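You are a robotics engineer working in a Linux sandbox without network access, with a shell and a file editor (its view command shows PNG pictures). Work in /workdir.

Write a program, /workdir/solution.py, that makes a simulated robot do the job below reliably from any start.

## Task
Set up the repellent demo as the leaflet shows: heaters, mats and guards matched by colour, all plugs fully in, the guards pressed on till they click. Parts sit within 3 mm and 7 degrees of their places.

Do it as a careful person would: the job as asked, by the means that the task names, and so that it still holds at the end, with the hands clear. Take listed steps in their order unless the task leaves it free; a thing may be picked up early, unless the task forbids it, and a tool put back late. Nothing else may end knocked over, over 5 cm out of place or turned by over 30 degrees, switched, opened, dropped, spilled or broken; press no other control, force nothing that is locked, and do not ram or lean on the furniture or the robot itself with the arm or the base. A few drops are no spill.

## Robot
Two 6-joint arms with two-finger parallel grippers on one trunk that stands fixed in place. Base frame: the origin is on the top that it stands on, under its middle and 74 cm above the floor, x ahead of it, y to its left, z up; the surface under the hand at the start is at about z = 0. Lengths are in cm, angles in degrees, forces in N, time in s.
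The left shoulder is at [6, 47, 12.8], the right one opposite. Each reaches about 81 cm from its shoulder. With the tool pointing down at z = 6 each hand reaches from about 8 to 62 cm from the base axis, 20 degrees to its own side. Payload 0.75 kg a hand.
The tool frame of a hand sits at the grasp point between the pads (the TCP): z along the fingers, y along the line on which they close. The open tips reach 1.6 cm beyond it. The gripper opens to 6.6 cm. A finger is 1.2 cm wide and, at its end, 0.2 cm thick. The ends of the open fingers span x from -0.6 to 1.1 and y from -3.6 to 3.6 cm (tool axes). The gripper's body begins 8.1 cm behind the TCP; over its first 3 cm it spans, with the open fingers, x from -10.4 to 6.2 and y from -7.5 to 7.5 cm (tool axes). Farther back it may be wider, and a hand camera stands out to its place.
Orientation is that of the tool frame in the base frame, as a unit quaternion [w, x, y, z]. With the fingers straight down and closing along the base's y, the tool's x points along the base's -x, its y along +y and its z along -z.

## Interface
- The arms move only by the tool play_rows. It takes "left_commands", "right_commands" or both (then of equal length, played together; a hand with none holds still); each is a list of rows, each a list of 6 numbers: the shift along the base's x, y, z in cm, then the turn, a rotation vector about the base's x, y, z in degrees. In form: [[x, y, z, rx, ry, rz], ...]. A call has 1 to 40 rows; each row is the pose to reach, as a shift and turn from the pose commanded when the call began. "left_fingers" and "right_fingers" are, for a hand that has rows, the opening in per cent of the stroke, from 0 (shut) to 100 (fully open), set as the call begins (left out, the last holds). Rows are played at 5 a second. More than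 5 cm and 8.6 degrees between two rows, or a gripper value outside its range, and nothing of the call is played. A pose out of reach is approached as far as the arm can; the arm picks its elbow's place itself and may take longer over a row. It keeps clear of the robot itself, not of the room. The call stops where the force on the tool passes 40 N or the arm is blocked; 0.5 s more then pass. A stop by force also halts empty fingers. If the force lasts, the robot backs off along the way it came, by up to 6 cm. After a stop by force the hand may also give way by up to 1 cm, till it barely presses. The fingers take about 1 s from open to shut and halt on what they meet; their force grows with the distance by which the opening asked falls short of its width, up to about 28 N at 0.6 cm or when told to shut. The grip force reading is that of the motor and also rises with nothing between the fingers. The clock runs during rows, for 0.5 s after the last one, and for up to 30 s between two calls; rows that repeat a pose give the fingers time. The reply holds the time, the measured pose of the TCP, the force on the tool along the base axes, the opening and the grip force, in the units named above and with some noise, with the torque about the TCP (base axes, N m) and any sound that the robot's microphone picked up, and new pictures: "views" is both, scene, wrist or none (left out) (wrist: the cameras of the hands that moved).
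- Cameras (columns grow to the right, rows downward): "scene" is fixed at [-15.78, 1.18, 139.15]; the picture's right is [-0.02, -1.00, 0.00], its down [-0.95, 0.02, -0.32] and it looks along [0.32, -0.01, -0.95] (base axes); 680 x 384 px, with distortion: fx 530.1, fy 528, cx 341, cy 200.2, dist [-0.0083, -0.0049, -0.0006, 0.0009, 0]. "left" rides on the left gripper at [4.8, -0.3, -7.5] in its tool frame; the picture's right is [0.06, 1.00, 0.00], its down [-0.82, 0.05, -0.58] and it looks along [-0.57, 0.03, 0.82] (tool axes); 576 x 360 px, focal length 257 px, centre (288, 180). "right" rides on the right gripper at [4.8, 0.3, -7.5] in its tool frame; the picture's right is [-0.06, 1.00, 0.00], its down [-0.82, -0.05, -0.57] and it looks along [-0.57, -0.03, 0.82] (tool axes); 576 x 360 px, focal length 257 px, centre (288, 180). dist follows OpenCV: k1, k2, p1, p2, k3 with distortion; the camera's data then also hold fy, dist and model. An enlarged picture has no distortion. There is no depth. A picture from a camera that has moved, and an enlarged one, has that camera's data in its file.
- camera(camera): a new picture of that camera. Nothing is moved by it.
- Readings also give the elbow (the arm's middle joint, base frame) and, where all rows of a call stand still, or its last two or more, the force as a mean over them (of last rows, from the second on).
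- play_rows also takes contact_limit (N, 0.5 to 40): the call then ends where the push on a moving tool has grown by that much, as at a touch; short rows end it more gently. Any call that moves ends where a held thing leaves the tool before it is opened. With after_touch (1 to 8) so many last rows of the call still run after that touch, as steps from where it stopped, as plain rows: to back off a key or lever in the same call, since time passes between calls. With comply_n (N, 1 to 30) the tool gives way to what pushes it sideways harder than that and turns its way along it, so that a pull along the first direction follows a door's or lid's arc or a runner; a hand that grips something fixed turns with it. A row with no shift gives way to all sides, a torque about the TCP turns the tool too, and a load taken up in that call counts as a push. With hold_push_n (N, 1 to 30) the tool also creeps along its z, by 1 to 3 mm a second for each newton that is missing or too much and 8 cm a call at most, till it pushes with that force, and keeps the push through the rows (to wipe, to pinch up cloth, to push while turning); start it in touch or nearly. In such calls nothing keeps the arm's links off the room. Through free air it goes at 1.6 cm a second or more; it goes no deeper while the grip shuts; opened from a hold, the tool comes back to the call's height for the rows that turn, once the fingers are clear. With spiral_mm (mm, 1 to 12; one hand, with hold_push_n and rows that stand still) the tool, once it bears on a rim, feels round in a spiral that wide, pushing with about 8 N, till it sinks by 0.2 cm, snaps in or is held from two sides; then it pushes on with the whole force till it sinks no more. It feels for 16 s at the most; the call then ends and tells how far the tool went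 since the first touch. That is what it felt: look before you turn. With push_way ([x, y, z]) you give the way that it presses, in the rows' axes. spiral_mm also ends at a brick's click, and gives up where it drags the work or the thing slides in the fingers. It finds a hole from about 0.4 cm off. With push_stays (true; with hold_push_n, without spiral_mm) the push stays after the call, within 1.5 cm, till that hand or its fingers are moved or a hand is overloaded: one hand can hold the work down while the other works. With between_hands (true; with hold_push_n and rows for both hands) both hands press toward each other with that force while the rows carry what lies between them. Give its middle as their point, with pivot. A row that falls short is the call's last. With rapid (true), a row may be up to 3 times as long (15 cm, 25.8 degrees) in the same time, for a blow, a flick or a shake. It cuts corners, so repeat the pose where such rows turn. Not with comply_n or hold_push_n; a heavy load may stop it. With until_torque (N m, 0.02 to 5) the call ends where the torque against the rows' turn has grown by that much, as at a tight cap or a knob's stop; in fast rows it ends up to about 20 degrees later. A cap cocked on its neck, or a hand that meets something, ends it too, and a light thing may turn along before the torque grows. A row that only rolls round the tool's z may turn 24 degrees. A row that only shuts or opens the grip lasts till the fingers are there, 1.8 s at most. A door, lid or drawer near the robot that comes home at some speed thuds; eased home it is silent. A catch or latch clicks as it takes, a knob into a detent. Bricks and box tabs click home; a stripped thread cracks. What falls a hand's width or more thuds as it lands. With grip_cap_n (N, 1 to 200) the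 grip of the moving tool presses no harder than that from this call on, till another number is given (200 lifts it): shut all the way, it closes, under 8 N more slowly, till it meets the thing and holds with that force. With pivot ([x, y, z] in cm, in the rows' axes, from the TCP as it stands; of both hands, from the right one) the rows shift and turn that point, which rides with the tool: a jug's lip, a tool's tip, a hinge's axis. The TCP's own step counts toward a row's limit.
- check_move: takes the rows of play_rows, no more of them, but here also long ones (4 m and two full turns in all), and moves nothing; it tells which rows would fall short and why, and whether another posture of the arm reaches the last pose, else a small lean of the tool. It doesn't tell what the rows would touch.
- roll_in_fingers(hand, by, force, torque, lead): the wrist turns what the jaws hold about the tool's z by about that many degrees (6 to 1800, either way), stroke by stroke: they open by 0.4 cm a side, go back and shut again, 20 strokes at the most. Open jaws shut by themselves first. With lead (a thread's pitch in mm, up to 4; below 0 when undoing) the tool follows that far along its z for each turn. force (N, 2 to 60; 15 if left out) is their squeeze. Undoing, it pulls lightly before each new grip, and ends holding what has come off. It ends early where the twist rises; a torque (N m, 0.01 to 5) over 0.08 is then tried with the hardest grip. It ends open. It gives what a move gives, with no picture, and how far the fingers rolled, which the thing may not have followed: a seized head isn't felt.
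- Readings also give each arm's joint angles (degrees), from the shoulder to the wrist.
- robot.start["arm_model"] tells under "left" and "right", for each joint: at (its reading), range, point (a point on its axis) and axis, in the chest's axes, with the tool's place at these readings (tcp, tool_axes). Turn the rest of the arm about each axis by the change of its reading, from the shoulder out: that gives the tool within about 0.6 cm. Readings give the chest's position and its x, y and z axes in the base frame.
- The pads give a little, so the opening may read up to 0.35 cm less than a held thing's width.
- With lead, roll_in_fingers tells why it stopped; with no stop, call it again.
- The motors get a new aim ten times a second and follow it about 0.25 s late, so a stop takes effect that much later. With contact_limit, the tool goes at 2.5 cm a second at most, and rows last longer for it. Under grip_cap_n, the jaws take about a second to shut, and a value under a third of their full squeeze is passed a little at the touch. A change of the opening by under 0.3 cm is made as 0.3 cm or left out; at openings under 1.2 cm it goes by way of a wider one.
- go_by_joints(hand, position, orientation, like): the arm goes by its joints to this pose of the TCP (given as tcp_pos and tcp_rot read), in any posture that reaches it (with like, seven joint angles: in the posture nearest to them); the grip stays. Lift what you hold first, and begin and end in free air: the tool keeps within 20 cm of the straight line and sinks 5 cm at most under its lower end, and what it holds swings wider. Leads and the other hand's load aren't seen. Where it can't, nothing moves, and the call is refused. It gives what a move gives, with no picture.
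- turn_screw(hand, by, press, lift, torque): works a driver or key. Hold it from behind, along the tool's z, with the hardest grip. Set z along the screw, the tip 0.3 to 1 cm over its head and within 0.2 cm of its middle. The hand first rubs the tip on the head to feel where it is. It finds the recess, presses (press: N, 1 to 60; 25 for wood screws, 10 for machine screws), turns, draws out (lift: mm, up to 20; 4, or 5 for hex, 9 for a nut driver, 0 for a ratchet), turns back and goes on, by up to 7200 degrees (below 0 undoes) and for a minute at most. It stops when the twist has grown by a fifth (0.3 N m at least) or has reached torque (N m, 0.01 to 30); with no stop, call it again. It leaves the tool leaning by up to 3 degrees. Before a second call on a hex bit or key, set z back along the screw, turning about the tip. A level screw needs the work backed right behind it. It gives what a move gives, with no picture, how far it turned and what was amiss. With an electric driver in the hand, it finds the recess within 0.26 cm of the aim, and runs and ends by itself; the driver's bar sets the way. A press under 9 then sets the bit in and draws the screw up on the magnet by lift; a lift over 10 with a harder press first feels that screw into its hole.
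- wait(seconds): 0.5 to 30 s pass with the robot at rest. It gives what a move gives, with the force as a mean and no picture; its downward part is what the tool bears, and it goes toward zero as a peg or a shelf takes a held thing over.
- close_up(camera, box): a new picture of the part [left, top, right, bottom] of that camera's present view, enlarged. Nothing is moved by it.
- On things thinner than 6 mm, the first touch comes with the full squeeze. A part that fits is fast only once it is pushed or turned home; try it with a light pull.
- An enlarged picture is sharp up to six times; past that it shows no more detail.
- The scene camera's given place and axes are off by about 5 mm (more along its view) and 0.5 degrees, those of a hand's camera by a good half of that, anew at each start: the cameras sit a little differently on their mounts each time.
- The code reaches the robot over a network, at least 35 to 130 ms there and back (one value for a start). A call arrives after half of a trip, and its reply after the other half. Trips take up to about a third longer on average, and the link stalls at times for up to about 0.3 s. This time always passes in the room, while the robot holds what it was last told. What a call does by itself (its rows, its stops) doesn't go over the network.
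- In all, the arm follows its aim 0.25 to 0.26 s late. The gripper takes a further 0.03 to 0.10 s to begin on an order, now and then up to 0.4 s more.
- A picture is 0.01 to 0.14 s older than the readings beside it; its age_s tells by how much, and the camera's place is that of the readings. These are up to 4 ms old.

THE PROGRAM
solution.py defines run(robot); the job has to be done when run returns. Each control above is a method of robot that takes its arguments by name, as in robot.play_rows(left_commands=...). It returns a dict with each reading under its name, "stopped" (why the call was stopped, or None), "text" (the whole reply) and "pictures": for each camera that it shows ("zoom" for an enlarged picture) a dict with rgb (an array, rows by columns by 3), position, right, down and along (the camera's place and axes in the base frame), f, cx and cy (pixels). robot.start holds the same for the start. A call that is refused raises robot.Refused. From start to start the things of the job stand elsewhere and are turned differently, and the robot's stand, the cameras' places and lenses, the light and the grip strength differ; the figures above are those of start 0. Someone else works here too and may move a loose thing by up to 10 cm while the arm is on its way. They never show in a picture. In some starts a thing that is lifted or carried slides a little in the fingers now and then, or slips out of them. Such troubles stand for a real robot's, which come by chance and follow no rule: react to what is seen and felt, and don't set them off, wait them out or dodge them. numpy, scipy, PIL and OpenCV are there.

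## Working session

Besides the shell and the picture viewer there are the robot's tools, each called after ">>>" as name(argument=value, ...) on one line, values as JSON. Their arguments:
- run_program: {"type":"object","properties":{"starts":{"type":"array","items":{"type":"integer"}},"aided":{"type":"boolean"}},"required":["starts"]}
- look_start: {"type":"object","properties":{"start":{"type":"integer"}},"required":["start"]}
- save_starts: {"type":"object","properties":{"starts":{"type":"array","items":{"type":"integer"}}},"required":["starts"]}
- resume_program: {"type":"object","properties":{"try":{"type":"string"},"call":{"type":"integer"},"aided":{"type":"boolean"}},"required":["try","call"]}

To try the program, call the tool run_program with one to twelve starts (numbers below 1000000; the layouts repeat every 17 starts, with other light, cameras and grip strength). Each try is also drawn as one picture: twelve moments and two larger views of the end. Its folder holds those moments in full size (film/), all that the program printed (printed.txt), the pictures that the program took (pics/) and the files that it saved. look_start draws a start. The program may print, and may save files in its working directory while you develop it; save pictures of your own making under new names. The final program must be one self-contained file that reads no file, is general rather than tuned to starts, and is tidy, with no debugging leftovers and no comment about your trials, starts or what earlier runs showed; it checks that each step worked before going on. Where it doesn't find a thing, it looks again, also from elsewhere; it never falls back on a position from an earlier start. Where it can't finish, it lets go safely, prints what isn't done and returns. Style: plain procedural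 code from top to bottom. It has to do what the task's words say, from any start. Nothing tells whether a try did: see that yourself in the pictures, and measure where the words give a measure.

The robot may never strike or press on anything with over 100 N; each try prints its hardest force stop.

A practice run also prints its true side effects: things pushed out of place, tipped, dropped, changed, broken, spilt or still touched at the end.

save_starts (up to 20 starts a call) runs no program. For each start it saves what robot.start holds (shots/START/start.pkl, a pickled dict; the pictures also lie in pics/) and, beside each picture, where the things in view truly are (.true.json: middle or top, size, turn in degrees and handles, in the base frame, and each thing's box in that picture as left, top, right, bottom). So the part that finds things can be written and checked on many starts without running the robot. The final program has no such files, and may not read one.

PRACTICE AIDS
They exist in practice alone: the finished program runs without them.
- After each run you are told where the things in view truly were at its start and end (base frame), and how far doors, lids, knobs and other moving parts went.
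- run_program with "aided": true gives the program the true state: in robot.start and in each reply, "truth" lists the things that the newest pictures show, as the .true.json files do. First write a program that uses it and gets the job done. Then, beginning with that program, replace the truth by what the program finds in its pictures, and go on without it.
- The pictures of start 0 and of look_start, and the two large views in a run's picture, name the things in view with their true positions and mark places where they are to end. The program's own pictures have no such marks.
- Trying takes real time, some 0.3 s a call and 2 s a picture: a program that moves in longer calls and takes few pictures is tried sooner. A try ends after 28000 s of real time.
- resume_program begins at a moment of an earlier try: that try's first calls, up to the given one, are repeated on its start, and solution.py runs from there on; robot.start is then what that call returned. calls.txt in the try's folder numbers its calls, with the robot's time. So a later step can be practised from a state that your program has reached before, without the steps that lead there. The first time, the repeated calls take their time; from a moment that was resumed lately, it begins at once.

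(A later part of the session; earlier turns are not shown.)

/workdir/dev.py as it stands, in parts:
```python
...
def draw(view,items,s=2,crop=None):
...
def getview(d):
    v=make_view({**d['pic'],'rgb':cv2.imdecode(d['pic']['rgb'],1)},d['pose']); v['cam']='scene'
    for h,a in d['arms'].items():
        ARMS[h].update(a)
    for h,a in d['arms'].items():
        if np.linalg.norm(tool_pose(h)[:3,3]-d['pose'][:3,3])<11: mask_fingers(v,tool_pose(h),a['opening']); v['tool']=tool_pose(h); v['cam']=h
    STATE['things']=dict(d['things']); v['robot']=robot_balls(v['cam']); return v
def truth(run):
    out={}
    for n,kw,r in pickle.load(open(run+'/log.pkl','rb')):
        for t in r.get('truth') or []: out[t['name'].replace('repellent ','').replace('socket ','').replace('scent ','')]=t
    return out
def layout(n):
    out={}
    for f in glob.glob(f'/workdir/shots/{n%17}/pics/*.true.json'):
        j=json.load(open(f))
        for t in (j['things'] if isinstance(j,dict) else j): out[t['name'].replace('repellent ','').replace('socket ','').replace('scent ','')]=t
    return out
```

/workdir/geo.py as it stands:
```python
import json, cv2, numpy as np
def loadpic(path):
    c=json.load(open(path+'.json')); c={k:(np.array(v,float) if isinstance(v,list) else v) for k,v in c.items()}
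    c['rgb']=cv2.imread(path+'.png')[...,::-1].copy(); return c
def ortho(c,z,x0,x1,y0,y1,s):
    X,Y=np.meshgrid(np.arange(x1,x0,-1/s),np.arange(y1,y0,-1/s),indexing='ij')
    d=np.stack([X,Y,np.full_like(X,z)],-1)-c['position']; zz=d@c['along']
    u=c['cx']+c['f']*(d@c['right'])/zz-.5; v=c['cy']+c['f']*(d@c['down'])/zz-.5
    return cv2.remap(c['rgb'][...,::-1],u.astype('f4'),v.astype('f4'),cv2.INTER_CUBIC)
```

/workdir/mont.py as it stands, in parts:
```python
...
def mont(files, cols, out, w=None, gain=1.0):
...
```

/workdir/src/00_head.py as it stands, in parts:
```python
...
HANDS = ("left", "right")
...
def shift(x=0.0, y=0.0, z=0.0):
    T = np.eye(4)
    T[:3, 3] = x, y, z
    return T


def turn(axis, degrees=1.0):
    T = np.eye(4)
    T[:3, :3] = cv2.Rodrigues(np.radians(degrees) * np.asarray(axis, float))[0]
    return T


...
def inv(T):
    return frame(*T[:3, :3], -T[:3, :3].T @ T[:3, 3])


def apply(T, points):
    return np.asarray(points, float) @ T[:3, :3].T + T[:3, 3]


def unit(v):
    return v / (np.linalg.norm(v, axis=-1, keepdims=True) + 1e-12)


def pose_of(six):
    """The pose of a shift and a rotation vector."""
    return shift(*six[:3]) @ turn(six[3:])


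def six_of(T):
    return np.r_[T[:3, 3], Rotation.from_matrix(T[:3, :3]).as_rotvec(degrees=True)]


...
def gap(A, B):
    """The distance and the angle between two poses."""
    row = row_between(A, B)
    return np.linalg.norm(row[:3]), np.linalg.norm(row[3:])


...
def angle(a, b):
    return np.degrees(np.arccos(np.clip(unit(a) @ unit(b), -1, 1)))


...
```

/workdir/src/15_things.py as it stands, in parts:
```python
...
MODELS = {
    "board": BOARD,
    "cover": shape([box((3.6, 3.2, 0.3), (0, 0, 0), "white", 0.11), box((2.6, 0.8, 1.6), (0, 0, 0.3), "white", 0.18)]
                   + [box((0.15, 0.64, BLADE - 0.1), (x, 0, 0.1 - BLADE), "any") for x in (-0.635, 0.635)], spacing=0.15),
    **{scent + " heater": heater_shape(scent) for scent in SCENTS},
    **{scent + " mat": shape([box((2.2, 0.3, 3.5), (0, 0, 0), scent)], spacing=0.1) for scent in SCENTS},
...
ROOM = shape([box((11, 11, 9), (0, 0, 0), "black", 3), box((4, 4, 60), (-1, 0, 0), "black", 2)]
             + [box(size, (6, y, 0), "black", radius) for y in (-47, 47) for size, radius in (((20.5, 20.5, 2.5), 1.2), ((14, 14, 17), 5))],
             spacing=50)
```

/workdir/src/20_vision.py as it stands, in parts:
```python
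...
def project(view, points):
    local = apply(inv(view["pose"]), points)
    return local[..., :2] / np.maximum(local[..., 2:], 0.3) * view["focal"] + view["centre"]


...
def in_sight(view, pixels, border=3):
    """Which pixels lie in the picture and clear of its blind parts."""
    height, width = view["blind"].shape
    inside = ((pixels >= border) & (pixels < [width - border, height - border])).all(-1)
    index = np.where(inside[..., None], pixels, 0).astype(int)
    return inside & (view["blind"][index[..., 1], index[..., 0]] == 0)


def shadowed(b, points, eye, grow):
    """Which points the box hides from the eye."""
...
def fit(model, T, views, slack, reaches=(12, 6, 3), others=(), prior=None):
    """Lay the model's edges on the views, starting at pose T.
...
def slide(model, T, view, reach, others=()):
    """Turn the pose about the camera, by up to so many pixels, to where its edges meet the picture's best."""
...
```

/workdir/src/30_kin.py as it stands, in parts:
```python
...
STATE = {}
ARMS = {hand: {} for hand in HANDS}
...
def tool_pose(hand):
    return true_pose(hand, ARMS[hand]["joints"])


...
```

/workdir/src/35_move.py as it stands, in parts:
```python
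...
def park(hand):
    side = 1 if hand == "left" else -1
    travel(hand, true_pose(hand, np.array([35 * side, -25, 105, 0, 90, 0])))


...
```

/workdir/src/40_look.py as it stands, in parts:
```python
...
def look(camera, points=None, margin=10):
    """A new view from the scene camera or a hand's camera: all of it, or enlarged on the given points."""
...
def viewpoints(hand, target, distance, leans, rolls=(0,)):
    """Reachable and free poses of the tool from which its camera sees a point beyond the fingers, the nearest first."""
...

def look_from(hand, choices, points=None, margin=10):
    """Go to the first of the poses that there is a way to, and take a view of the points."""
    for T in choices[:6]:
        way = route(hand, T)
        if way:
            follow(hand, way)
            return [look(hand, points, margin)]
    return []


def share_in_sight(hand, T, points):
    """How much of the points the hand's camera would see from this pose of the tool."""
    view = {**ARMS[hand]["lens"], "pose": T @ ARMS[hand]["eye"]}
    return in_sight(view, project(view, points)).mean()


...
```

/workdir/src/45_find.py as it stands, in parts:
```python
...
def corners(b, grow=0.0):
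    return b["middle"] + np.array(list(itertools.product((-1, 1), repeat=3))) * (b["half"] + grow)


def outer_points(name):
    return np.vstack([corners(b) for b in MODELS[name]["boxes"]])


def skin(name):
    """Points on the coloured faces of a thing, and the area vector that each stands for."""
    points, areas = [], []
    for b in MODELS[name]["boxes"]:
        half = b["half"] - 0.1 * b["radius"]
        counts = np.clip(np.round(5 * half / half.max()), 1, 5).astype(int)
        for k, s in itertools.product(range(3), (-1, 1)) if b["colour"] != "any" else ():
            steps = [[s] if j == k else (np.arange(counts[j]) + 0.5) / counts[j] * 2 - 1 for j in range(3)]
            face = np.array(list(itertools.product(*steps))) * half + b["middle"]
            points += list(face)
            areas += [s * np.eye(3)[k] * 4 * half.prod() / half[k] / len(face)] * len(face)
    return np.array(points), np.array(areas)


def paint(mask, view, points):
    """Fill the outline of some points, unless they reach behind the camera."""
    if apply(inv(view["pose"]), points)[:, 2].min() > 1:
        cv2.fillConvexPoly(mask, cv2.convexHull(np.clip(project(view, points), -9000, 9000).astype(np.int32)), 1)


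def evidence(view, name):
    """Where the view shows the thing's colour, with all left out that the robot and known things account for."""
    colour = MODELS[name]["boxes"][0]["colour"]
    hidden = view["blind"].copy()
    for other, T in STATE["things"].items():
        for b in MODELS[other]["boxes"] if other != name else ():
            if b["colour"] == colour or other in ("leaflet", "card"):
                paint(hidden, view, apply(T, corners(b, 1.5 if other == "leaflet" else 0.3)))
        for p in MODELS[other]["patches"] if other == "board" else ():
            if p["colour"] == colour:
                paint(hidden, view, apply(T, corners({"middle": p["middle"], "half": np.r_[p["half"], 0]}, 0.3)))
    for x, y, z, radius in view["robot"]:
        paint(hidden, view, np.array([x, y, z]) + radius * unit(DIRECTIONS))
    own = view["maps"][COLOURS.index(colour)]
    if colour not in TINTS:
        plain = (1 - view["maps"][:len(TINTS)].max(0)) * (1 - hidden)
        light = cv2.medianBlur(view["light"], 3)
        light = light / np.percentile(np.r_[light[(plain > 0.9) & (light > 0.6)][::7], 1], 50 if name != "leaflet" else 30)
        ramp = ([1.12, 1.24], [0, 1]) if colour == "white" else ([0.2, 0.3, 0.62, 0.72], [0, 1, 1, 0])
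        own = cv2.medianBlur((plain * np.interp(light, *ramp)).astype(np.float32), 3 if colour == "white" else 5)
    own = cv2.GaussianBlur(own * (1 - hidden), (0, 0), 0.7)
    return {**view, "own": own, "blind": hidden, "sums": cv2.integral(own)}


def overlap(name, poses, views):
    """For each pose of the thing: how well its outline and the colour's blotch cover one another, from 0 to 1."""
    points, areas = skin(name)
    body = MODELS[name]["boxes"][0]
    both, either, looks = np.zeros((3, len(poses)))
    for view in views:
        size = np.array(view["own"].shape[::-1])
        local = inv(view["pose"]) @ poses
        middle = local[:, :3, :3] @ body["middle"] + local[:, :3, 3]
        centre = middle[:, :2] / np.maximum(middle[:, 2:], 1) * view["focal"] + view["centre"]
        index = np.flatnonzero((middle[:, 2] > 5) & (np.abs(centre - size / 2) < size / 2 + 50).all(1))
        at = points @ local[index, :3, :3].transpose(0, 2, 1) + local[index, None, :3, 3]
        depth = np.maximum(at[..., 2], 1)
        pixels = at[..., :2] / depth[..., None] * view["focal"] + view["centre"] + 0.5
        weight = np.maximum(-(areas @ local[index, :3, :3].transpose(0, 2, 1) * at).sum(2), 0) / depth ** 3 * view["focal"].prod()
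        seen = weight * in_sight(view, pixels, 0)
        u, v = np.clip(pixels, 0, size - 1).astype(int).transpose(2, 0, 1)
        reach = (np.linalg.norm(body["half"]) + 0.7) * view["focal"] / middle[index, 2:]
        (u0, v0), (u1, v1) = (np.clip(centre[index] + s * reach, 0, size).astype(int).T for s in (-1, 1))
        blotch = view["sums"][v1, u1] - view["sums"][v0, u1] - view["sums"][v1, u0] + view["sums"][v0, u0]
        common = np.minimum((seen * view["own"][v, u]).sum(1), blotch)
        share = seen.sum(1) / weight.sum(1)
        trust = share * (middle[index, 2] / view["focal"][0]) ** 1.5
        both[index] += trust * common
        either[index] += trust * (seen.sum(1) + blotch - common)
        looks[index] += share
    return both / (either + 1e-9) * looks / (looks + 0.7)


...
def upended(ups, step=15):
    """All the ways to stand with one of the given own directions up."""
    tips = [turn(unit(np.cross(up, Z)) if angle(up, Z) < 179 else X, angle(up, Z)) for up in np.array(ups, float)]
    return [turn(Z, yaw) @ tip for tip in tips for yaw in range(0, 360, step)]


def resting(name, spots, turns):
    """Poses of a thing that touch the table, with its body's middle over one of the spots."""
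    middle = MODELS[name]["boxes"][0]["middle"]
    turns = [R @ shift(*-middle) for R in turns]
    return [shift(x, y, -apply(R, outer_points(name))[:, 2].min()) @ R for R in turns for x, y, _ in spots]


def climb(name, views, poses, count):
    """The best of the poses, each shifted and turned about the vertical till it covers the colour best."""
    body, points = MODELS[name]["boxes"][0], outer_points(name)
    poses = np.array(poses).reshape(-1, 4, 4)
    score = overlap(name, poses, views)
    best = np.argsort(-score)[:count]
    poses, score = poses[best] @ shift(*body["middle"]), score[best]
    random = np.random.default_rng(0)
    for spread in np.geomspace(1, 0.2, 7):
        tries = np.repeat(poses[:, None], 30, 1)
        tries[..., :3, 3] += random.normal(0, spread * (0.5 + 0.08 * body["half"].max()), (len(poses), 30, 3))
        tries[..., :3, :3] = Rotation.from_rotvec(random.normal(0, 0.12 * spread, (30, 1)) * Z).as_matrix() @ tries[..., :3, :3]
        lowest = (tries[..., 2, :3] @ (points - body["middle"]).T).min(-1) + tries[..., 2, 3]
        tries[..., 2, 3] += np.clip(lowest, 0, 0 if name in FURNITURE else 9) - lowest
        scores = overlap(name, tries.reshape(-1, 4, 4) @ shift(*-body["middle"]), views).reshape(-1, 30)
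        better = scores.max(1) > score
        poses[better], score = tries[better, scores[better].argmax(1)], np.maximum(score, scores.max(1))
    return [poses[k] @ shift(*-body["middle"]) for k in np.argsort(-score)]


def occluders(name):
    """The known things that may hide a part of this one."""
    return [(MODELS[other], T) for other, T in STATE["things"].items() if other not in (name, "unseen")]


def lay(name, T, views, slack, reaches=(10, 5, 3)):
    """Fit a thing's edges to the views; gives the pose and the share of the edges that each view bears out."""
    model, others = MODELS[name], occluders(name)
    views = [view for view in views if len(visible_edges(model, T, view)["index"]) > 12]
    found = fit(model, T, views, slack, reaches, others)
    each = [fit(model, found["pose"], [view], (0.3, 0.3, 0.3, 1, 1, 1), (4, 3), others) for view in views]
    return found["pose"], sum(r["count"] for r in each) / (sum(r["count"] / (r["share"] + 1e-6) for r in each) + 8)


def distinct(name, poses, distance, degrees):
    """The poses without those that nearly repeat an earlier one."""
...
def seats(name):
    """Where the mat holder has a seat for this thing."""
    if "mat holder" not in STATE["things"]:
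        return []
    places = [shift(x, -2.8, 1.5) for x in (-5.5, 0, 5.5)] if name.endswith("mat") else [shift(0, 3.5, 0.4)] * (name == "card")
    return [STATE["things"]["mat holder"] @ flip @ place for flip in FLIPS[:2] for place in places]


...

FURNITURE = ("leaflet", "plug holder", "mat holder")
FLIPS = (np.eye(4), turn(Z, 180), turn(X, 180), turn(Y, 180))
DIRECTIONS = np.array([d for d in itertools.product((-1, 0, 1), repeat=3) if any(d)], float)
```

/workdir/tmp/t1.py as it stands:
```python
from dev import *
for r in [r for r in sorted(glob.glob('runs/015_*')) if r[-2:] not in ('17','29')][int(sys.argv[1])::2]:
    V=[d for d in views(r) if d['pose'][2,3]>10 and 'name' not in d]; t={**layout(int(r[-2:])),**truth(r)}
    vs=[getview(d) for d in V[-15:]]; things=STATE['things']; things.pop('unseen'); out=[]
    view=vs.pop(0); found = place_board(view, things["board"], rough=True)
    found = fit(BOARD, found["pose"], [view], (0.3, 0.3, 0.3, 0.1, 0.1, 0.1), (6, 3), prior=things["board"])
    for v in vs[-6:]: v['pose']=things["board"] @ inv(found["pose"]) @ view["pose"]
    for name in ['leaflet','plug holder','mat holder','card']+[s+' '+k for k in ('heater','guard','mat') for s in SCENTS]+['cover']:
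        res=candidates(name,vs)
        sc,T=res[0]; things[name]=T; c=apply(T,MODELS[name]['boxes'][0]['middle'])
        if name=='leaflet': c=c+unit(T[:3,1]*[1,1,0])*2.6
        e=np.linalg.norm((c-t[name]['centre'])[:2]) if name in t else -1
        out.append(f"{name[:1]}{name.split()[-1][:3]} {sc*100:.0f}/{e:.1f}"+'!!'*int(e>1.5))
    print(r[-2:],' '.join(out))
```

View /workdir/tmp/a.png

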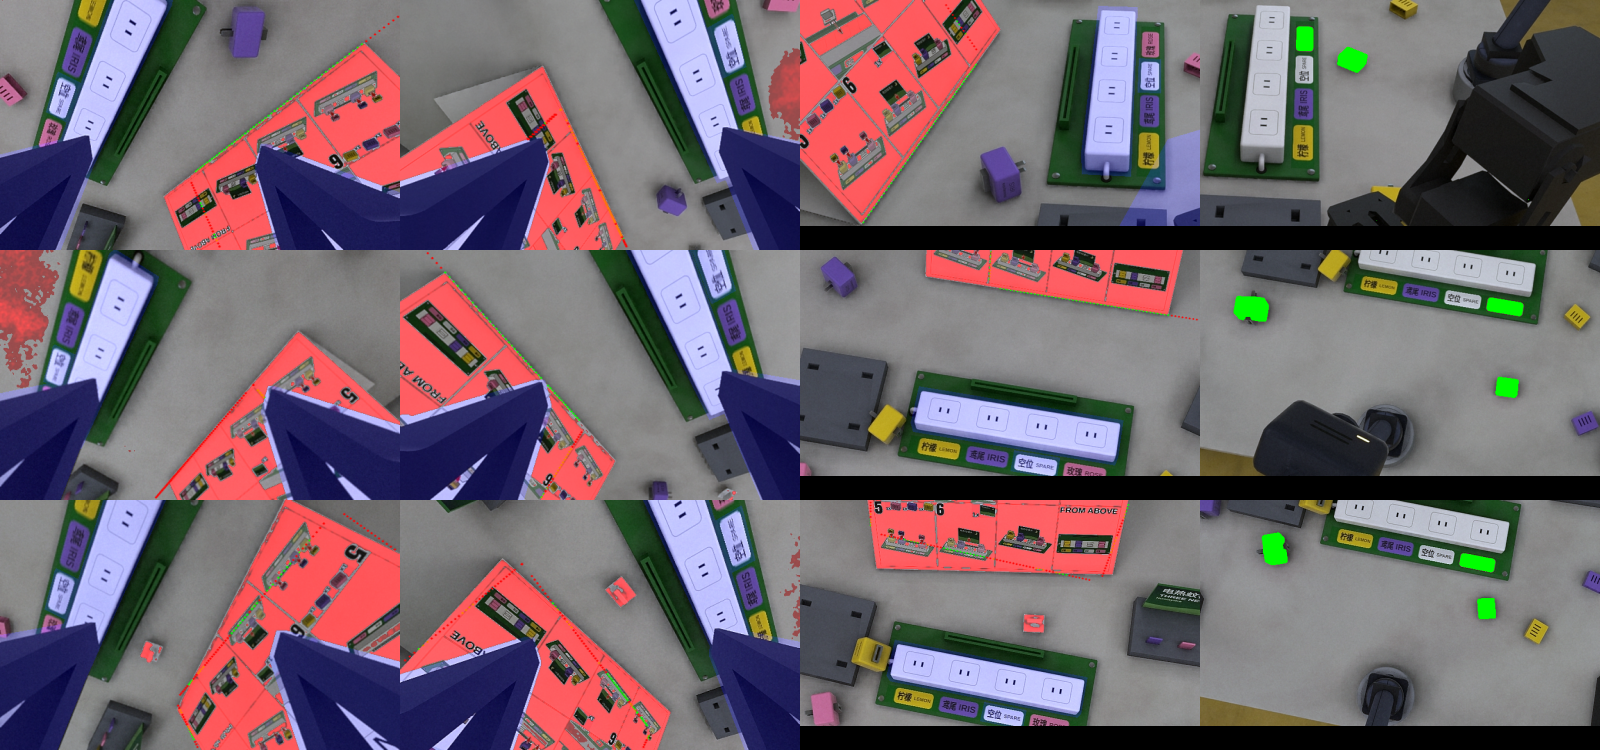

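```bash
cd /workdir && python3 - <<'E'
p='/workdir/src/45_find.py'; s=open(p).read()
s=s.replace("counts = np.clip(np.round(5 * half / half.max()), 1, 5).astype(int)","counts = np.ceil((4 + 0.3 * half.max()) * half / half.max()).astype(int)")
s=s.replace('''        reach = (np.linalg.norm(body["half"]) + 0.7) * view["focal"] / middle[index, 2:]
        (u0, v0), (u1, v1) = (np.clip(centre[index] + s * reach, 0, size).astype(int).T for s in (-1, 1))
''','''        around = middle[index, None] + (np.linalg.norm(body["half"]) + 0.7) * unit(DIRECTIONS)
        around = np.clip(around[..., :2] / np.maximum(around[..., 2:], 1) * view["focal"] + view["centre"], 0, size).astype(int)
        (u0, v0), (u1, v1) = around.min(1).T, around.max(1).T
''')
s=s.replace('''        centre = middle[:, :2] / np.maximum(middle[:, 2:], 1) * view["focal"] + view["centre"]
        index = np.flatnonzero((middle[:, 2] > 5) & (np.abs(centre - size / 2) < size / 2 + 50).all(1))
''','''        beyond = np.abs(middle[:, :2] + middle[:, 2:] * (view["centre"] - size / 2) / view["focal"]) - middle[:, 2:] * size / 2 / view["focal"]
        index = np.flatnonzero((middle[:, 2] > 5) & (beyond.max(1) < 1.5 * body["half"].max()))
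''')
s=s.replace('''    own = cv2.GaussianBlur(own * (1 - hidden), (0, 0), 0.7)
''','''    if name in ("leaflet", "card"):
        own = cv2.morphologyEx(own, cv2.MORPH_CLOSE, np.ones((21, 21) if name == "leaflet" else (7, 7)))
    own = cv2.GaussianBlur(own * (1 - hidden), (0, 0), 0.7)
''')
open(p,'w').write(s)
p='/workdir/src/40_look.py'; s=open(p).read()
a=s.index('TILES = '); b=s.index('def look_from')
s=s[:a]+s[b:]
a=s.index('def share_in_sight')
s=s[:a]+'''def well_seen(hand, T, points):
    """Which of the points the hand's camera would see from this pose of the tool, near enough and from above."""
    view = {**ARMS[hand]["lens"], "pose": T @ ARMS[hand]["eye"]}
    eye = view["pose"][:3, 3]
    hidden = np.any([shadowed(b, points, eye, 0) for b in ROOM["boxes"]], 0)
    return in_sight(view, project(view, points), 15) & (np.linalg.norm(points - eye, axis=1) < min(62, 1.6 * eye[2])) & ~hidden


def overview():
    """Views of the whole table, from both hands and from the scene camera."""
    table = np.array(list(itertools.product(range(0, 61, 4), range(-64, 65, 4), [2])), float)
    wanted, views = np.ones(len(table)), []
    for hand, side in zip(HANDS, (1, -1)):
        choices = [T for x, y in itertools.product((15, 30, 45), (0, 20, 40)) for T in viewpoints(hand, (x, side * y, 0), 45, (10, 30))]
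        sees = np.array([well_seen(hand, T, table) for T in choices], float) * np.where(side * table[:, 1] > -8, 1, 0.2)
        for _ in range(5):
            order = np.argsort(-sees @ wanted)
            views += look_from(hand, [choices[k] for k in order])
            wanted[well_seen(hand, tool_pose(hand), table)] *= 0.25
        park(hand)
    for x, y in itertools.product((15, 45), (44, 0, -44)):
        views.append(look("scene", [(x + a, y + b, 0) for a in (-16, 16) for b in (-23, 23)], 2))
    return views
'''
open(p,'w').write(s)
E
time ./par tmp/t1.py
```

```text
18 llea 70/0.4 phol 60/0.7 mhol 43/1.8!! ccar 48/0.3 lhea 73/0.4 ihea 60/0.4 rhea 80/0.5 lgua 71/0.2 igua 68/0.2 rgua 62/0.3 lmat 73/0.5 imat 53/0.5 rmat 25/0.8 ccov 42/0.1
20 llea 56/2.4!! phol 50/0.3 mhol 63/1.3 ccar 55/1.1 lhea 64/0.6 ihea 76/0.7 rhea 58/0.6 lgua 72/1.0 igua 66/1.1 rgua 82/0.8 lmat 64/1.2 imat 46/1.2 rmat 50/1.3 ccov 26/0.4
23 llea 74/1.0 phol 59/0.7 mhol 75/0.5 ccar 21/0.7 lhea 64/0.6 ihea 60/1.0 rhea 73/0.7 lgua 75/0.6 igua 75/0.5 rgua 72/0.5 lmat 63/0.6 imat 49/0.5 rmat 62/0.6 ccov 32/1.2
28 llea 60/1.4 phol 73/0.3 mhol 64/0.3 ccar 40/0.1 lhea 74/0.3 ihea 59/0.7 rhea 57/0.2 lgua 76/0.2 igua 82/0.2 rgua 73/0.2 lmat 61/0.3 imat 56/0.3 rmat 59/0.3 ccov 26/1.6!!
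32 llea 76/0.4 phol 67/0.8 mhol 64/0.4 ccar 35/0.1 lhea 51/0.7 ihea 71/1.2 rhea 76/0.6 lgua 81/0.3 igua 76/0.3 rgua 83/0.4 lmat 53/0.2 imat 55/0.3 rmat 64/0.3 ccov 29/0.9
19 llea 55/1.4 phol 55/0.7 mhol 70/0.1 ccar 44/0.1 lhea 80/0.5 ihea 70/0.3 rhea 54/0.3 lgua 83/0.1 igua 76/0.1 rgua 74/0.2 lmat 54/2.5!! imat 61/0.1 rmat 60/2.2!! ccov 40/0.2
22 llea 63/0.9 phol 69/0.4 mhol 74/0.8 ccar 39/0.8 lhea 38/0.4 ihea 52/0.3 rhea 19/41.7!! lgua 67/0.4 igua 81/0.6 rgua 32/40.9!! lmat 54/0.8 imat 60/0.7 rmat 62/0.7 ccov 22/2.0!!
26 llea 67/0.9 phol 56/0.7 mhol 37/1.4 ccar 19/107.7!! lhea 31/0.3 ihea 60/0.3 rhea 56/0.5 lgua 54/0.3 igua 75/0.2 rgua 79/0.3 lmat 34/8.6!! imat 42/5.4!! rmat 53/6.8!! ccov 30/0.2
31 llea 47/1.9!! phol 48/60.0!! mhol 47/62.9!! ccar 39/0.6 lhea 29/0.5 ihea 79/0.8 rhea 79/0.6 lgua 73/0.8 igua 74/0.8 rgua 76/0.7 lmat 45/4.0!! imat 31/1.1 rmat 21/1.2 ccov 25/0.5
33 llea 67/0.8 phol 56/0.2 mhol 61/0.5 ccar 41/0.3 lhea 63/0.8 ihea 59/0.1 rhea 73/0.7 lgua 80/0.6 igua 85/0.6 rgua 71/0.7 lmat 55/0.4 imat 59/0.5 rmat 53/0.4 ccov 31/1.2
real	0m50.085s
user	1m33.898s
sys	0m0.948s
```

```bash
cd /workdir && python3 - <<'E'
p='/workdir/src/45_find.py'; s=open(p).read()
s=s.replace('''FURNITURE = (''','''def closest_pose(name, views, guess):
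    """The pose, in any attitude near a guess, that close views bear out best, and its share of edges."""
    middle = shift(*MODELS[name]["boxes"][0]["middle"])
    shown, spot = [evidence(view, name) for view in views], [(guess @ middle)[:3, 3]]
    poses = [guess]
    if name not in FURNITURE:
        slanted = [up for up in itertools.product(range(-2, 3), range(3), range(-2, 3)) if np.abs(up).max() == 2]
        for ups, count in (([X, Y, Z], 4), (slanted, 5)):
            poses += distinct(name, climb(name, shown, resting(name, spot, upended(ups)), 25), 1, 20)[:count]
    laid = [lay(name, T, views, (1, 1, 1, 12, 12, 12), (20, 10, 5, 3)) for T in poses]
    best = distinct(name, [T for T, _ in sorted(laid, key=lambda item: -item[1])], 0.3, 8)[:3]
    laid = [lay(name, T @ middle @ flip @ inv(middle), views, (0.5, 0.5, 0.5, 6, 6, 6)) for T in best for flip in FLIPS[::2]]
    STATE["laid"] = laid
    return max(laid, key=lambda item: item[1])


FURNITURE = (''')
open(p,'w').write(s)
E
cat > tmp/t3.py <<'E'
from dev import *
ims=[]
for r in [r for r in sorted(glob.glob('runs/015_*')) if r[-2:] not in ('17','29')][int(sys.argv[1])::2]:
    V=[d for d in views(r) if 'name' in d]; t={**layout(int(r[-2:])),**truth(r)}; out=[]
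    for full in sorted({d['name'] for d in V}):
        name=full.replace('repellent ','').replace('socket ','').replace('scent ','')
        if not any(k in name for k in sys.argv[2].split(',')): continue
        vs=[getview(d) for d in V if d['name']==full]; things=STATE['things']; things.pop('unseen')
        for h in ('plug holder','mat holder'): things[h]=shift(*t[h]['centre'][:2],0)@turn(Z,t[h]['yaw'])
        t0=time.time(); T,sh=closest_pose(name,vs,shift(*(np.array(t[name]['centre'])+[.5,-.4,-1])))
        P=outer_points(name); c=apply(T,(P.max(0)+P.min(0))/2)
        others=[s for U,s in STATE['laid'] if min(gap(U@f,T)[1] for f in FLIPS[:2])>20]
        out.append(f"{name[:1]}{name.split()[-1][:3]}{len(vs)} {sh*100:.0f}>{max(others)*100:.0f} {np.linalg.norm(c-t[name]['centre']):.1f} t{angle(T[:3,2],Z):.0f}/{t[name]['tilt']} |")
        ims.append(cv2.resize(draw(vs[0],[(MODELS[name],fit(MODELS[name],T,vs[:1],(.3,.3,.3,1,1,1),(4,3))['pose'])],1,1.15),(150,150)))
    print(r[-2:],' '.join(out),f'{time.time()-t0:.1f}s')
mont(ims,12,f'tmp/a{sys.argv[1]}.png')
E
time ./par tmp/t3.py heater,guard,cover; ./py -c "
import cv2,numpy as np
cv2.imwrite('tmp/a.png',np.vstack([cv2.imread('tmp/a0.png'),cv2.imread('tmp/a1.png')]))"
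```

```text
18 igua1 95>78 0.3 t90/90 | ihea1 85>67 0.4 t90/90 | lgua1 84>68 0.2 t89/90 | lhea1 74>53 0.3 t91/90 | rgua1 93>78 0.2 t89/90 | rhea1 90>74 0.4 t89/90 | ccov2 49>49 0.8 t13/0 | 1.2s
20 igua1 44>44 1.2 t80/90 | lgua1 65>57 1.1 t90/90 | lhea2 74>56 0.7 t96/97 | rgua1 95>78 0.9 t90/90 | rhea1 84>65 0.7 t91/90 | ccov1 45>45 0.4 t139/0 | 0.7s
23 igua1 76>68 0.3 t91/90 | ihea1 69>61 0.5 t90/90 | lgua1 86>71 0.5 t88/90 | lhea1 81>62 0.5 t91/90 | rgua1 90>78 0.2 t90/90 | rhea1 87>67 0.4 t90/90 | 0.6s
28 igua1 63>52 0.7 t91/90 | ihea2 75>58 0.6 t91/90 | lgua1 65>61 1.4 t37/90 | lhea2 79>68 0.5 t105/103 | rgua1 94>78 0.2 t90/90 | rhea2 82>61 0.6 t91/90 | ccov1 91>54 0.7 t1/0 | 0.8s
32 igua1 89>78 0.3 t90/90 | ihea2 63>49 0.7 t92/90 | lgua1 95>81 0.4 t90/90 | lhea2 38>33 1.1 t7/36 | rgua1 91>77 0.4 t90/90 | rhea2 85>62 0.6 t91/90 | ccov1 48>46 0.4 t97/0 | 0.7s
19 igua1 95>81 0.3 t90/90 | lgua1 91>80 0.2 t0/0 | lhea1 86>67 0.3 t90/90 | rgua1 96>80 0.2 t90/90 | rhea1 91>67 0.4 t89/90 | ccov2 89>58 0.1 t0/0 | 1.2s
22 igua1 83>71 0.6 t90/90 | ihea1 85>58 0.5 t90/90 | lgua1 83>69 0.5 t90/90 | lhea1 82>77 0.2 t91/90 | rgua1 90>73 0.4 t90/90 | rhea2 90>77 0.5 t0/0 | 1.2s
26 igua1 92>76 0.3 t90/90 | ihea1 76>60 0.5 t90/90 | lgua1 67>65 1.1 t32/90 | lhea2 77>68 0.4 t7/3 | rgua1 95>80 0.3 t90/90 | rhea1 83>65 0.7 t91/90 | 0.7s
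31 igua1 87>71 0.6 t89/90 | ihea1 85>69 0.3 t90/90 | lgua1 88>73 0.7 t90/90 | lhea2 86>69 0.4 t34/34 | rgua1 91>76 0.7 t90/90 | rhea1 84>59 0.3 t90/90 | ccov2 31>30 0.8 t80/0 | 1.2s
33 igua1 90>79 0.3 t90/90 | ihea2 61>49 0.6 t90/90 | lgua1 87>74 0.3 t89/90 | lhea2 79>68 0.4 t106/103 | rgua1 94>81 0.5 t90/90 | rhea2 84>65 0.4 t89/90 | ccov2 82>52 0.1 t9/3 | 1.1s
real	0m27.519s
user	0m52.373s
sys	0m0.315s
```

View /workdir/tmp/a.png

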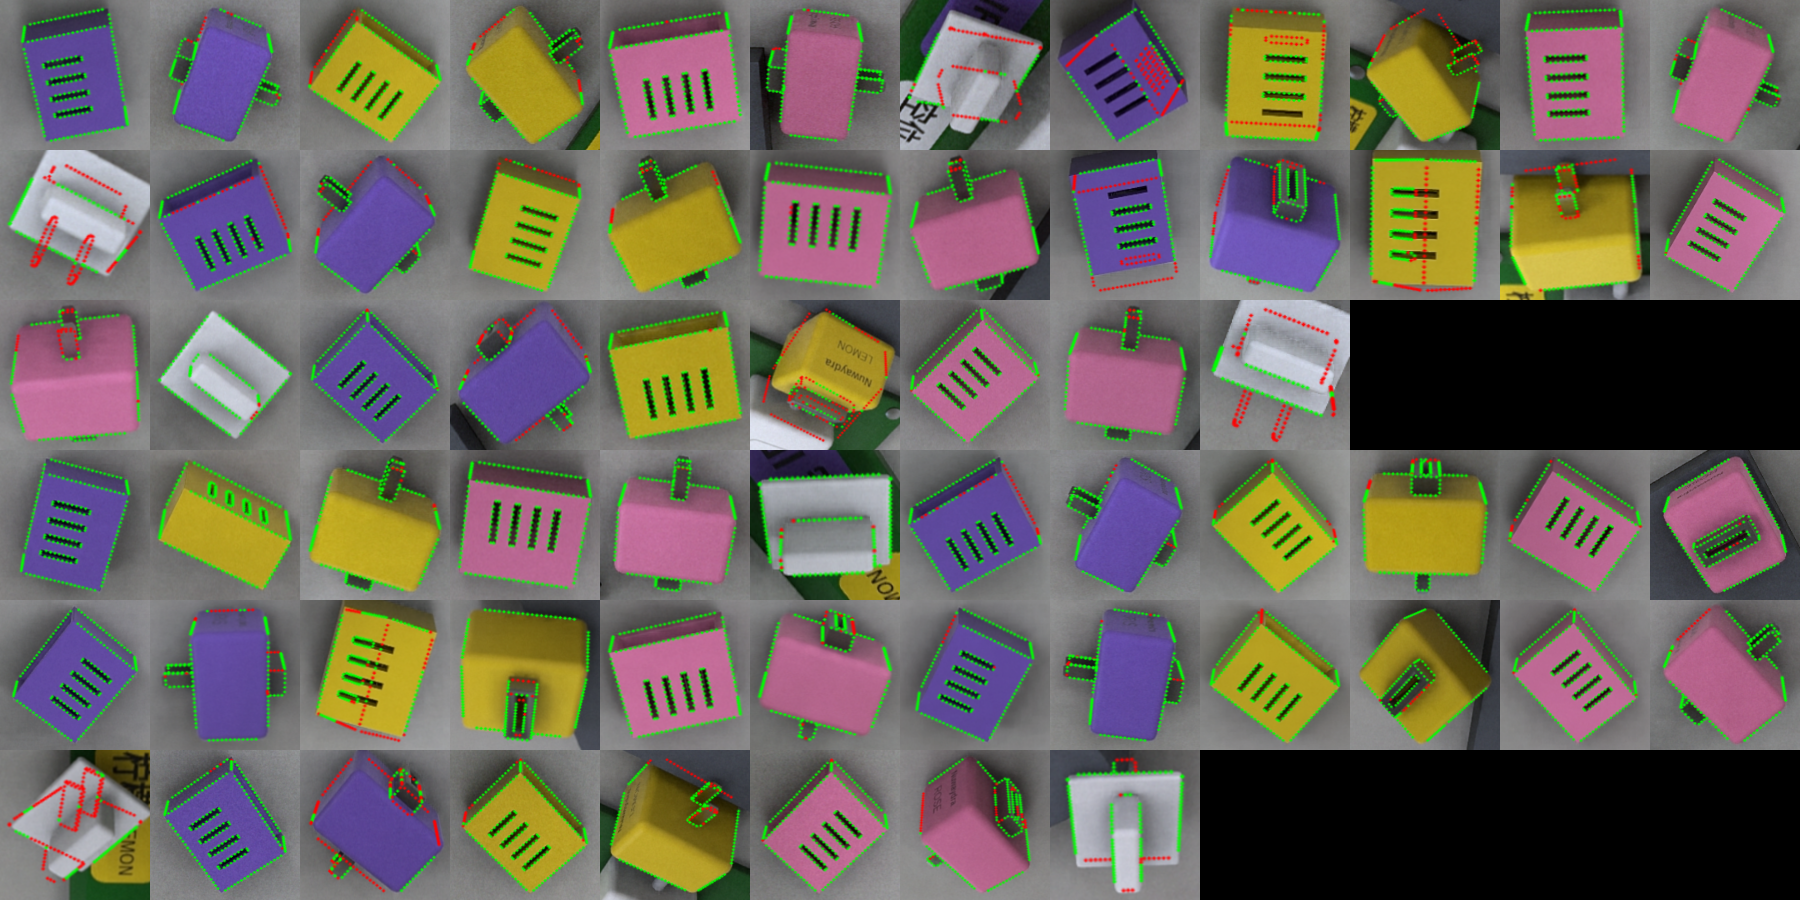

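```bash
cd /workdir && python3 - <<'E'
p='/workdir/src/45_find.py'; s=open(p).read()
a=s.index('def skin'); b=s.index('def paint')
s=s[:a]+'''def skin(b):
    """Points on the faces of a box, and the area vector that each stands for."""
    half = b["half"] - 0.1 * b["radius"]
    counts = np.ceil((4 + 0.3 * half.max()) * half / half.max()).astype(int)
    points, areas = [], []
    for k, s in itertools.product(range(3), (-1, 1)):
        steps = [[s] if j == k else (np.arange(counts[j]) + 0.5) / counts[j] * 2 - 1 for j in range(3)]
        face = np.array(list(itertools.product(*steps))) * half + b["middle"]
        points += list(face)
        areas += [s * np.eye(3)[k] * 4 * half.prod() / half[k] / len(face)] * len(face)
    return np.array(points), np.array(areas)


'''+s[b:]
s=s.replace('''    points, areas = skin(name)
    body = MODELS[name]["boxes"][0]
''','''    body = MODELS[name]["boxes"][0]
    points, areas = skin(body)
''')
s=s.replace('''    if name in ("leaflet", "card"):
        own = cv2.morphologyEx(own, cv2.MORPH_CLOSE, np.ones((21, 21) if name == "leaflet" else (7, 7)))
''','''    own = cv2.morphologyEx(own, cv2.MORPH_CLOSE, np.ones((21, 21) if name == "leaflet" else (7, 7)))
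''')
a=s.index('def closest_pose'); b=s.index('FURNITURE = (')
s=s[:a]+'''def closest_pose(name, views, guess):
    """The pose, in any attitude near a guess, that close views bear out best, and its share of edges."""
    model, others = MODELS[name], occluders(name)
    middle = shift(*model["boxes"][0]["middle"])
    shown, spot = [evidence(view, name) for view in views], [(guess @ middle)[:3, 3]]
    poses = [guess]
    if name not in FURNITURE:
        slanted = [up for up in itertools.product(range(-2, 3), range(3), range(-2, 3)) if np.abs(up).max() == 2]
        for ups, count in (([X], 3), ([Y], 3), ([Z], 4), (slanted, 14)):
            poses += distinct(name, climb(name, shown, resting(name, spot, upended(ups)), 3 * count), 1, 12)[:count]
        poses += [T @ middle @ FLIPS[2] @ inv(middle) for T in poses]
    results = []
    for view in views:
        fits = [fit(model, slide(model, T, view, 12, others), [view], (1, 1, 1, 12, 12, 12), (12, 6, 3), others) for T in poses]
        for found in sorted(fits, key=lambda r: -r["share"] * r["count"] / (r["count"] + 15))[:5]:
            each = [fit(model, slide(model, found["pose"], other, 14, others), [other], (0.4, 0.4, 0.4, 2, 2, 2), (8, 5, 3), others)
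                    for other in views]
            results.append((mean_pose([r["pose"] for r in each]), joint_share(each)))
    STATE["laid"] = results
    return max(results, key=lambda item: item[1])


def mean_pose(poses):
    return poses[0] @ pose_of(np.mean([six_of(inv(poses[0]) @ T) for T in poses], 0))


def joint_share(fits):
    """The share of the visible edges that were found, over several fits."""
    return sum(r["count"] for r in fits) / (sum(r["count"] / (r["share"] + 1e-6) for r in fits) + 8)


'''+s[b:]
s=s.replace('''sum(r["count"] for r in each) / (sum(r["count"] / (r["share"] + 1e-6) for r in each) + 8)
''','''joint_share(each)
''',1)
open(p,'w').write(s)
E
sed -i 's/max(others)/max(others+[0])/' tmp/t3.py
time ./par tmp/t3.py heater,guard,cover
```

```text
18 igua1 76>62 1.9 t76/90 | ihea1 84>65 0.4 t90/90 | lgua1 83>66 0.2 t89/90 | lhea1 74>54 0.3 t91/90 | rgua1 93>78 0.2 t89/90 | rhea1 90>75 0.4 t89/90 | ccov2 85>55 0.3 t0/0 | 2.1s
20 igua1 80>69 1.2 t89/90 | lgua1 96>80 1.1 t90/90 | lhea2 76>62 0.7 t96/97 | rgua1 95>78 0.9 t90/90 | rhea1 84>65 0.7 t90/90 | ccov1 88>0 0.6 t1/0 | 1.1s
23 igua1 75>69 0.4 t91/90 | ihea1 70>55 0.5 t91/90 | lgua1 86>71 0.5 t88/90 | lhea1 81>63 0.5 t91/90 | rgua1 90>78 0.2 t90/90 | rhea1 87>68 0.4 t90/90 | 1.3s
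28 igua1 85>68 0.2 t90/90 | ihea2 76>60 0.6 t90/90 | lgua1 93>79 0.1 t90/90 | lhea2 85>70 0.4 t102/103 | rgua1 94>78 0.2 t90/90 | rhea2 87>67 0.6 t90/90 | ccov1 91>57 0.7 t1/0 | 1.1s
32 igua1 89>78 0.3 t90/90 | ihea2 70>55 0.8 t90/90 | lgua1 95>81 0.4 t90/90 | lhea2 41>40 1.5 t9/36 | rgua1 92>77 0.4 t90/90 | rhea2 85>63 0.6 t90/90 | ccov1 84>60 0.5 t0/0 | 1.1s
19 igua1 95>81 0.3 t90/90 | lgua1 91>80 0.2 t0/0 | lhea1 86>65 0.3 t90/90 | rgua1 96>80 0.2 t90/90 | rhea1 91>67 0.4 t89/90 | ccov2 88>58 0.1 t1/0 | 2.1s
22 igua1 83>76 0.6 t89/90 | ihea1 85>56 0.5 t90/90 | lgua1 83>69 0.5 t90/90 | lhea1 82>77 0.2 t91/90 | rgua1 90>67 0.4 t90/90 | rhea2 90>77 0.4 t0/0 | 2.2s
26 igua1 92>76 0.3 t90/90 | ihea1 77>66 0.5 t90/90 | lgua1 86>72 0.2 t93/90 | lhea2 89>71 0.3 t4/3 | rgua1 95>0 0.3 t90/90 | rhea1 83>65 0.7 t91/90 | 1.2s
31 igua1 87>71 0.6 t89/90 | ihea1 86>65 0.3 t90/90 | lgua1 88>73 0.7 t90/90 | lhea2 86>53 0.3 t34/34 | rgua1 91>76 0.7 t90/90 | rhea1 85>54 0.3 t90/90 | ccov2 86>52 0.7 t2/0 | 1.9s
33 igua1 90>78 0.3 t90/90 | ihea2 78>58 0.3 t90/90 | lgua1 87>74 0.3 t89/90 | lhea2 83>69 0.4 t103/103 | rgua1 94>81 0.5 t90/90 | rhea2 84>67 0.4 t90/90 | ccov2 94>59 0.2 t4/3 | 1.9s
real	0m50.939s
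user	1m34.664s
sys	0m0.347s
```

```bash
cd /workdir && cat > tmp/t2.py <<'E'
from dev import *
r='runs/015_start32'; name='lemon heater'
V=[d for d in views(r) if d.get('name')==name]; t=truth(r); print(t[name])
vs=[getview(d) for d in V]; things=STATE['things']; things.pop('unseen')
for h in ('plug holder','mat holder'): things[h]=shift(*t[h]['centre'][:2],0)@turn(Z,t[h]['yaw'])
shown=[evidence(v,name) for v in vs]
slanted = [up for up in itertools.product(range(-2, 3), range(3), range(-2, 3)) if np.abs(up).max() == 2]
P=climb(name, shown, resting(name, [t[name]['centre']], upended(slanted)), 42)
print(overlap(name,np.array(P),shown)[:10],[T[2,:3].round(1) for T in P[:10]])
ims=[]
for e in shown:
    im=draw(e,[(MODELS[name],P[0])],1); ims+=[im,np.dstack([e['own']*255]*3).astype('u1')]
mont(ims,2,'tmp/a.png',450)
E
./py tmp/t2.py
```

```text
{'name': 'lemon heater', 'centre': [32.3, 20.2, 2.6], 'size': [4.4, 5.2, 5.8], 'yaw': 177.0, 'tilt': 36, 'foot_top_z': [-1.2, 6.5]}
[0.63 0.62 0.62 0.62 0.62 0.61 0.61 0.61 0.61 0.61] [array([ 0. ,  0.4, -0.9]), array([0.7, 0. , 0.7]), array([-0.7,  0. ,  0.7]), array([ 0.7,  0. , -0.7]), array([-0.7,  0. ,  0.7]), array([-0.7,  0. , -0.7]), array([0.7, 0. , 0.7]), array([ 0.7,  0. , -0.7]), array([ 0. ,  0.4, -0.9]), array([ 0. ,  0.7, -0.7])]
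```

View /workdir/tmp/a.png

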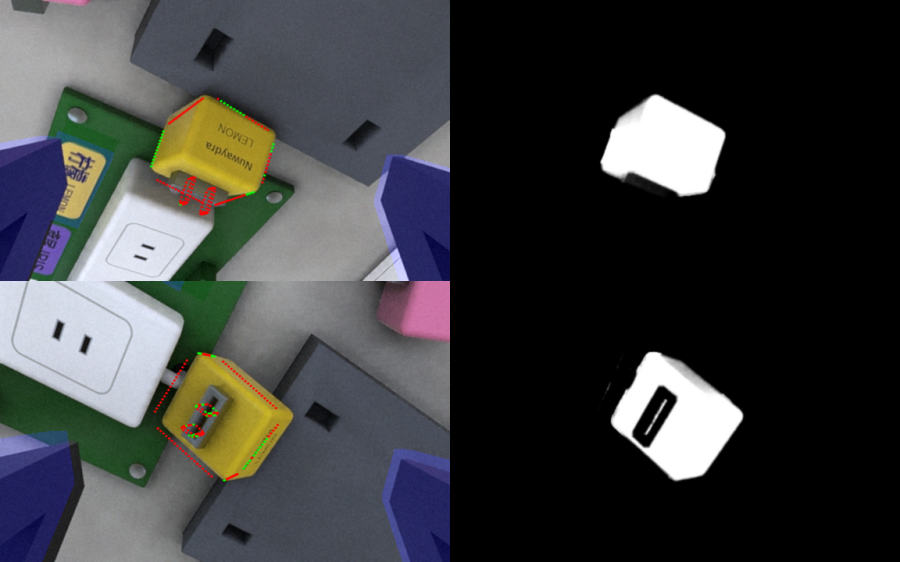

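```bash
cd /workdir && python3 - <<'E'
p='/workdir/src/45_find.py'; s=open(p).read()
s=s.replace('''def climb(name, views, poses, count):
    """The best of the poses, each shifted and turned about the vertical till it covers the colour best."""
    body, points = MODELS[name]["boxes"][0], outer_points(name)
''','''def climb(name, views, poses, count, axes=Z):
    """The best of the poses, each shifted and turned about the given base axes till it covers the colour best."""
    body = MODELS[name]["boxes"][0]
''')
s=s.replace("for spread in np.geomspace(1, 0.2, 7):","for spread in np.geomspace(1, 0.15, 10):")
s=s.replace("random.normal(0, 0.12 * spread, (30, 1)) * Z)","random.normal(0, 0.12 * spread, (30, 3)) * axes)")
s=s.replace('''(points - body["middle"]).T)''','''(corners(body) - body["middle"]).T)''')
s=s.replace('''np.clip(lowest, 0, 0 if name in FURNITURE else 9) - lowest''','''np.clip(lowest, *(0, 0) if name in FURNITURE else (-0.4, 9)) - lowest''')
s=s.replace('''        for ups, count in (([X], 3), ([Y], 3), ([Z], 4), (slanted, 14)):
            poses += distinct(name, climb(name, shown, resting(name, spot, upended(ups)), 3 * count), 1, 12)[:count]
''','''        for ups, count, axes in (([X], 3, Z), ([Y], 3, Z), ([Z], 4, Z), (slanted, 14, 1)):
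            poses += distinct(name, climb(name, shown, resting(name, spot, upended(ups)), 4 * count, axes), 1, 12)[:count]
''')
open(p,'w').write(s)
E
time ./par tmp/t3.py heater,guard,cover
```

```text
18 igua1 95>77 0.3 t90/90 | ihea1 84>66 0.4 t90/90 | lgua1 83>69 0.2 t90/90 | lhea1 74>60 0.3 t91/90 | rgua1 93>78 0.2 t89/90 | rhea1 90>75 0.4 t89/90 | ccov2 85>55 0.3 t0/0 | 2.5s
20 igua1 79>69 1.2 t89/90 | lgua1 96>80 1.1 t90/90 | lhea2 76>62 0.6 t96/97 | rgua1 95>78 0.9 t90/90 | rhea1 84>65 0.7 t90/90 | ccov1 88>0 0.6 t1/0 | 1.3s
23 igua1 77>70 0.3 t90/90 | ihea1 71>52 0.5 t90/90 | lgua1 87>71 0.4 t88/90 | lhea1 81>62 0.5 t90/90 | rgua1 90>78 0.2 t90/90 | rhea1 88>67 0.4 t90/90 | 1.5s
28 igua1 85>66 0.2 t90/90 | ihea2 76>60 0.6 t90/90 | lgua1 93>76 0.1 t90/90 | lhea2 85>70 0.4 t102/103 | rgua1 94>78 0.2 t90/90 | rhea2 87>67 0.6 t90/90 | ccov1 92>0 0.7 t1/0 | 1.5s
32 igua1 89>0 0.3 t90/90 | ihea2 70>55 0.8 t90/90 | lgua1 96>0 0.4 t90/90 | lhea2 87>63 0.7 t35/36 | rgua1 92>77 0.4 t90/90 | rhea2 85>63 0.6 t90/90 | ccov1 85>0 0.5 t0/0 | 1.6s
19 igua1 95>81 0.3 t90/90 | lgua1 91>81 0.2 t0/0 | lhea1 86>67 0.3 t90/90 | rgua1 96>80 0.2 t90/90 | rhea1 91>67 0.4 t89/90 | ccov2 88>58 0.1 t1/0 | 2.5s
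22 igua1 83>0 0.6 t89/90 | ihea1 85>59 0.5 t90/90 | lgua1 83>72 0.5 t90/90 | lhea1 82>77 0.2 t91/90 | rgua1 90>73 0.4 t90/90 | rhea2 91>77 0.4 t0/0 | 2.9s
26 igua1 92>76 0.3 t90/90 | ihea1 75>60 0.5 t90/90 | lgua1 86>0 0.2 t93/90 | lhea2 89>69 0.3 t4/3 | rgua1 95>80 0.3 t90/90 | rhea1 83>0 0.7 t91/90 | 1.5s
31 igua1 87>71 0.6 t89/90 | ihea1 86>64 0.3 t90/90 | lgua1 88>0 0.7 t90/90 | lhea2 86>70 0.3 t34/34 | rgua1 91>76 0.7 t90/90 | rhea1 84>59 0.3 t90/90 | ccov2 86>53 0.7 t2/0 | 2.4s
33 igua1 90>78 0.3 t90/90 | ihea2 78>50 0.3 t90/90 | lgua1 87>0 0.3 t89/90 | lhea2 83>68 0.4 t103/103 | rgua1 94>81 0.5 t90/90 | rhea2 84>67 0.4 t90/90 | ccov2 94>0 0.2 t4/3 | 2.4s
real	1m1.489s
user	1m57.962s
sys	0m0.464s
```

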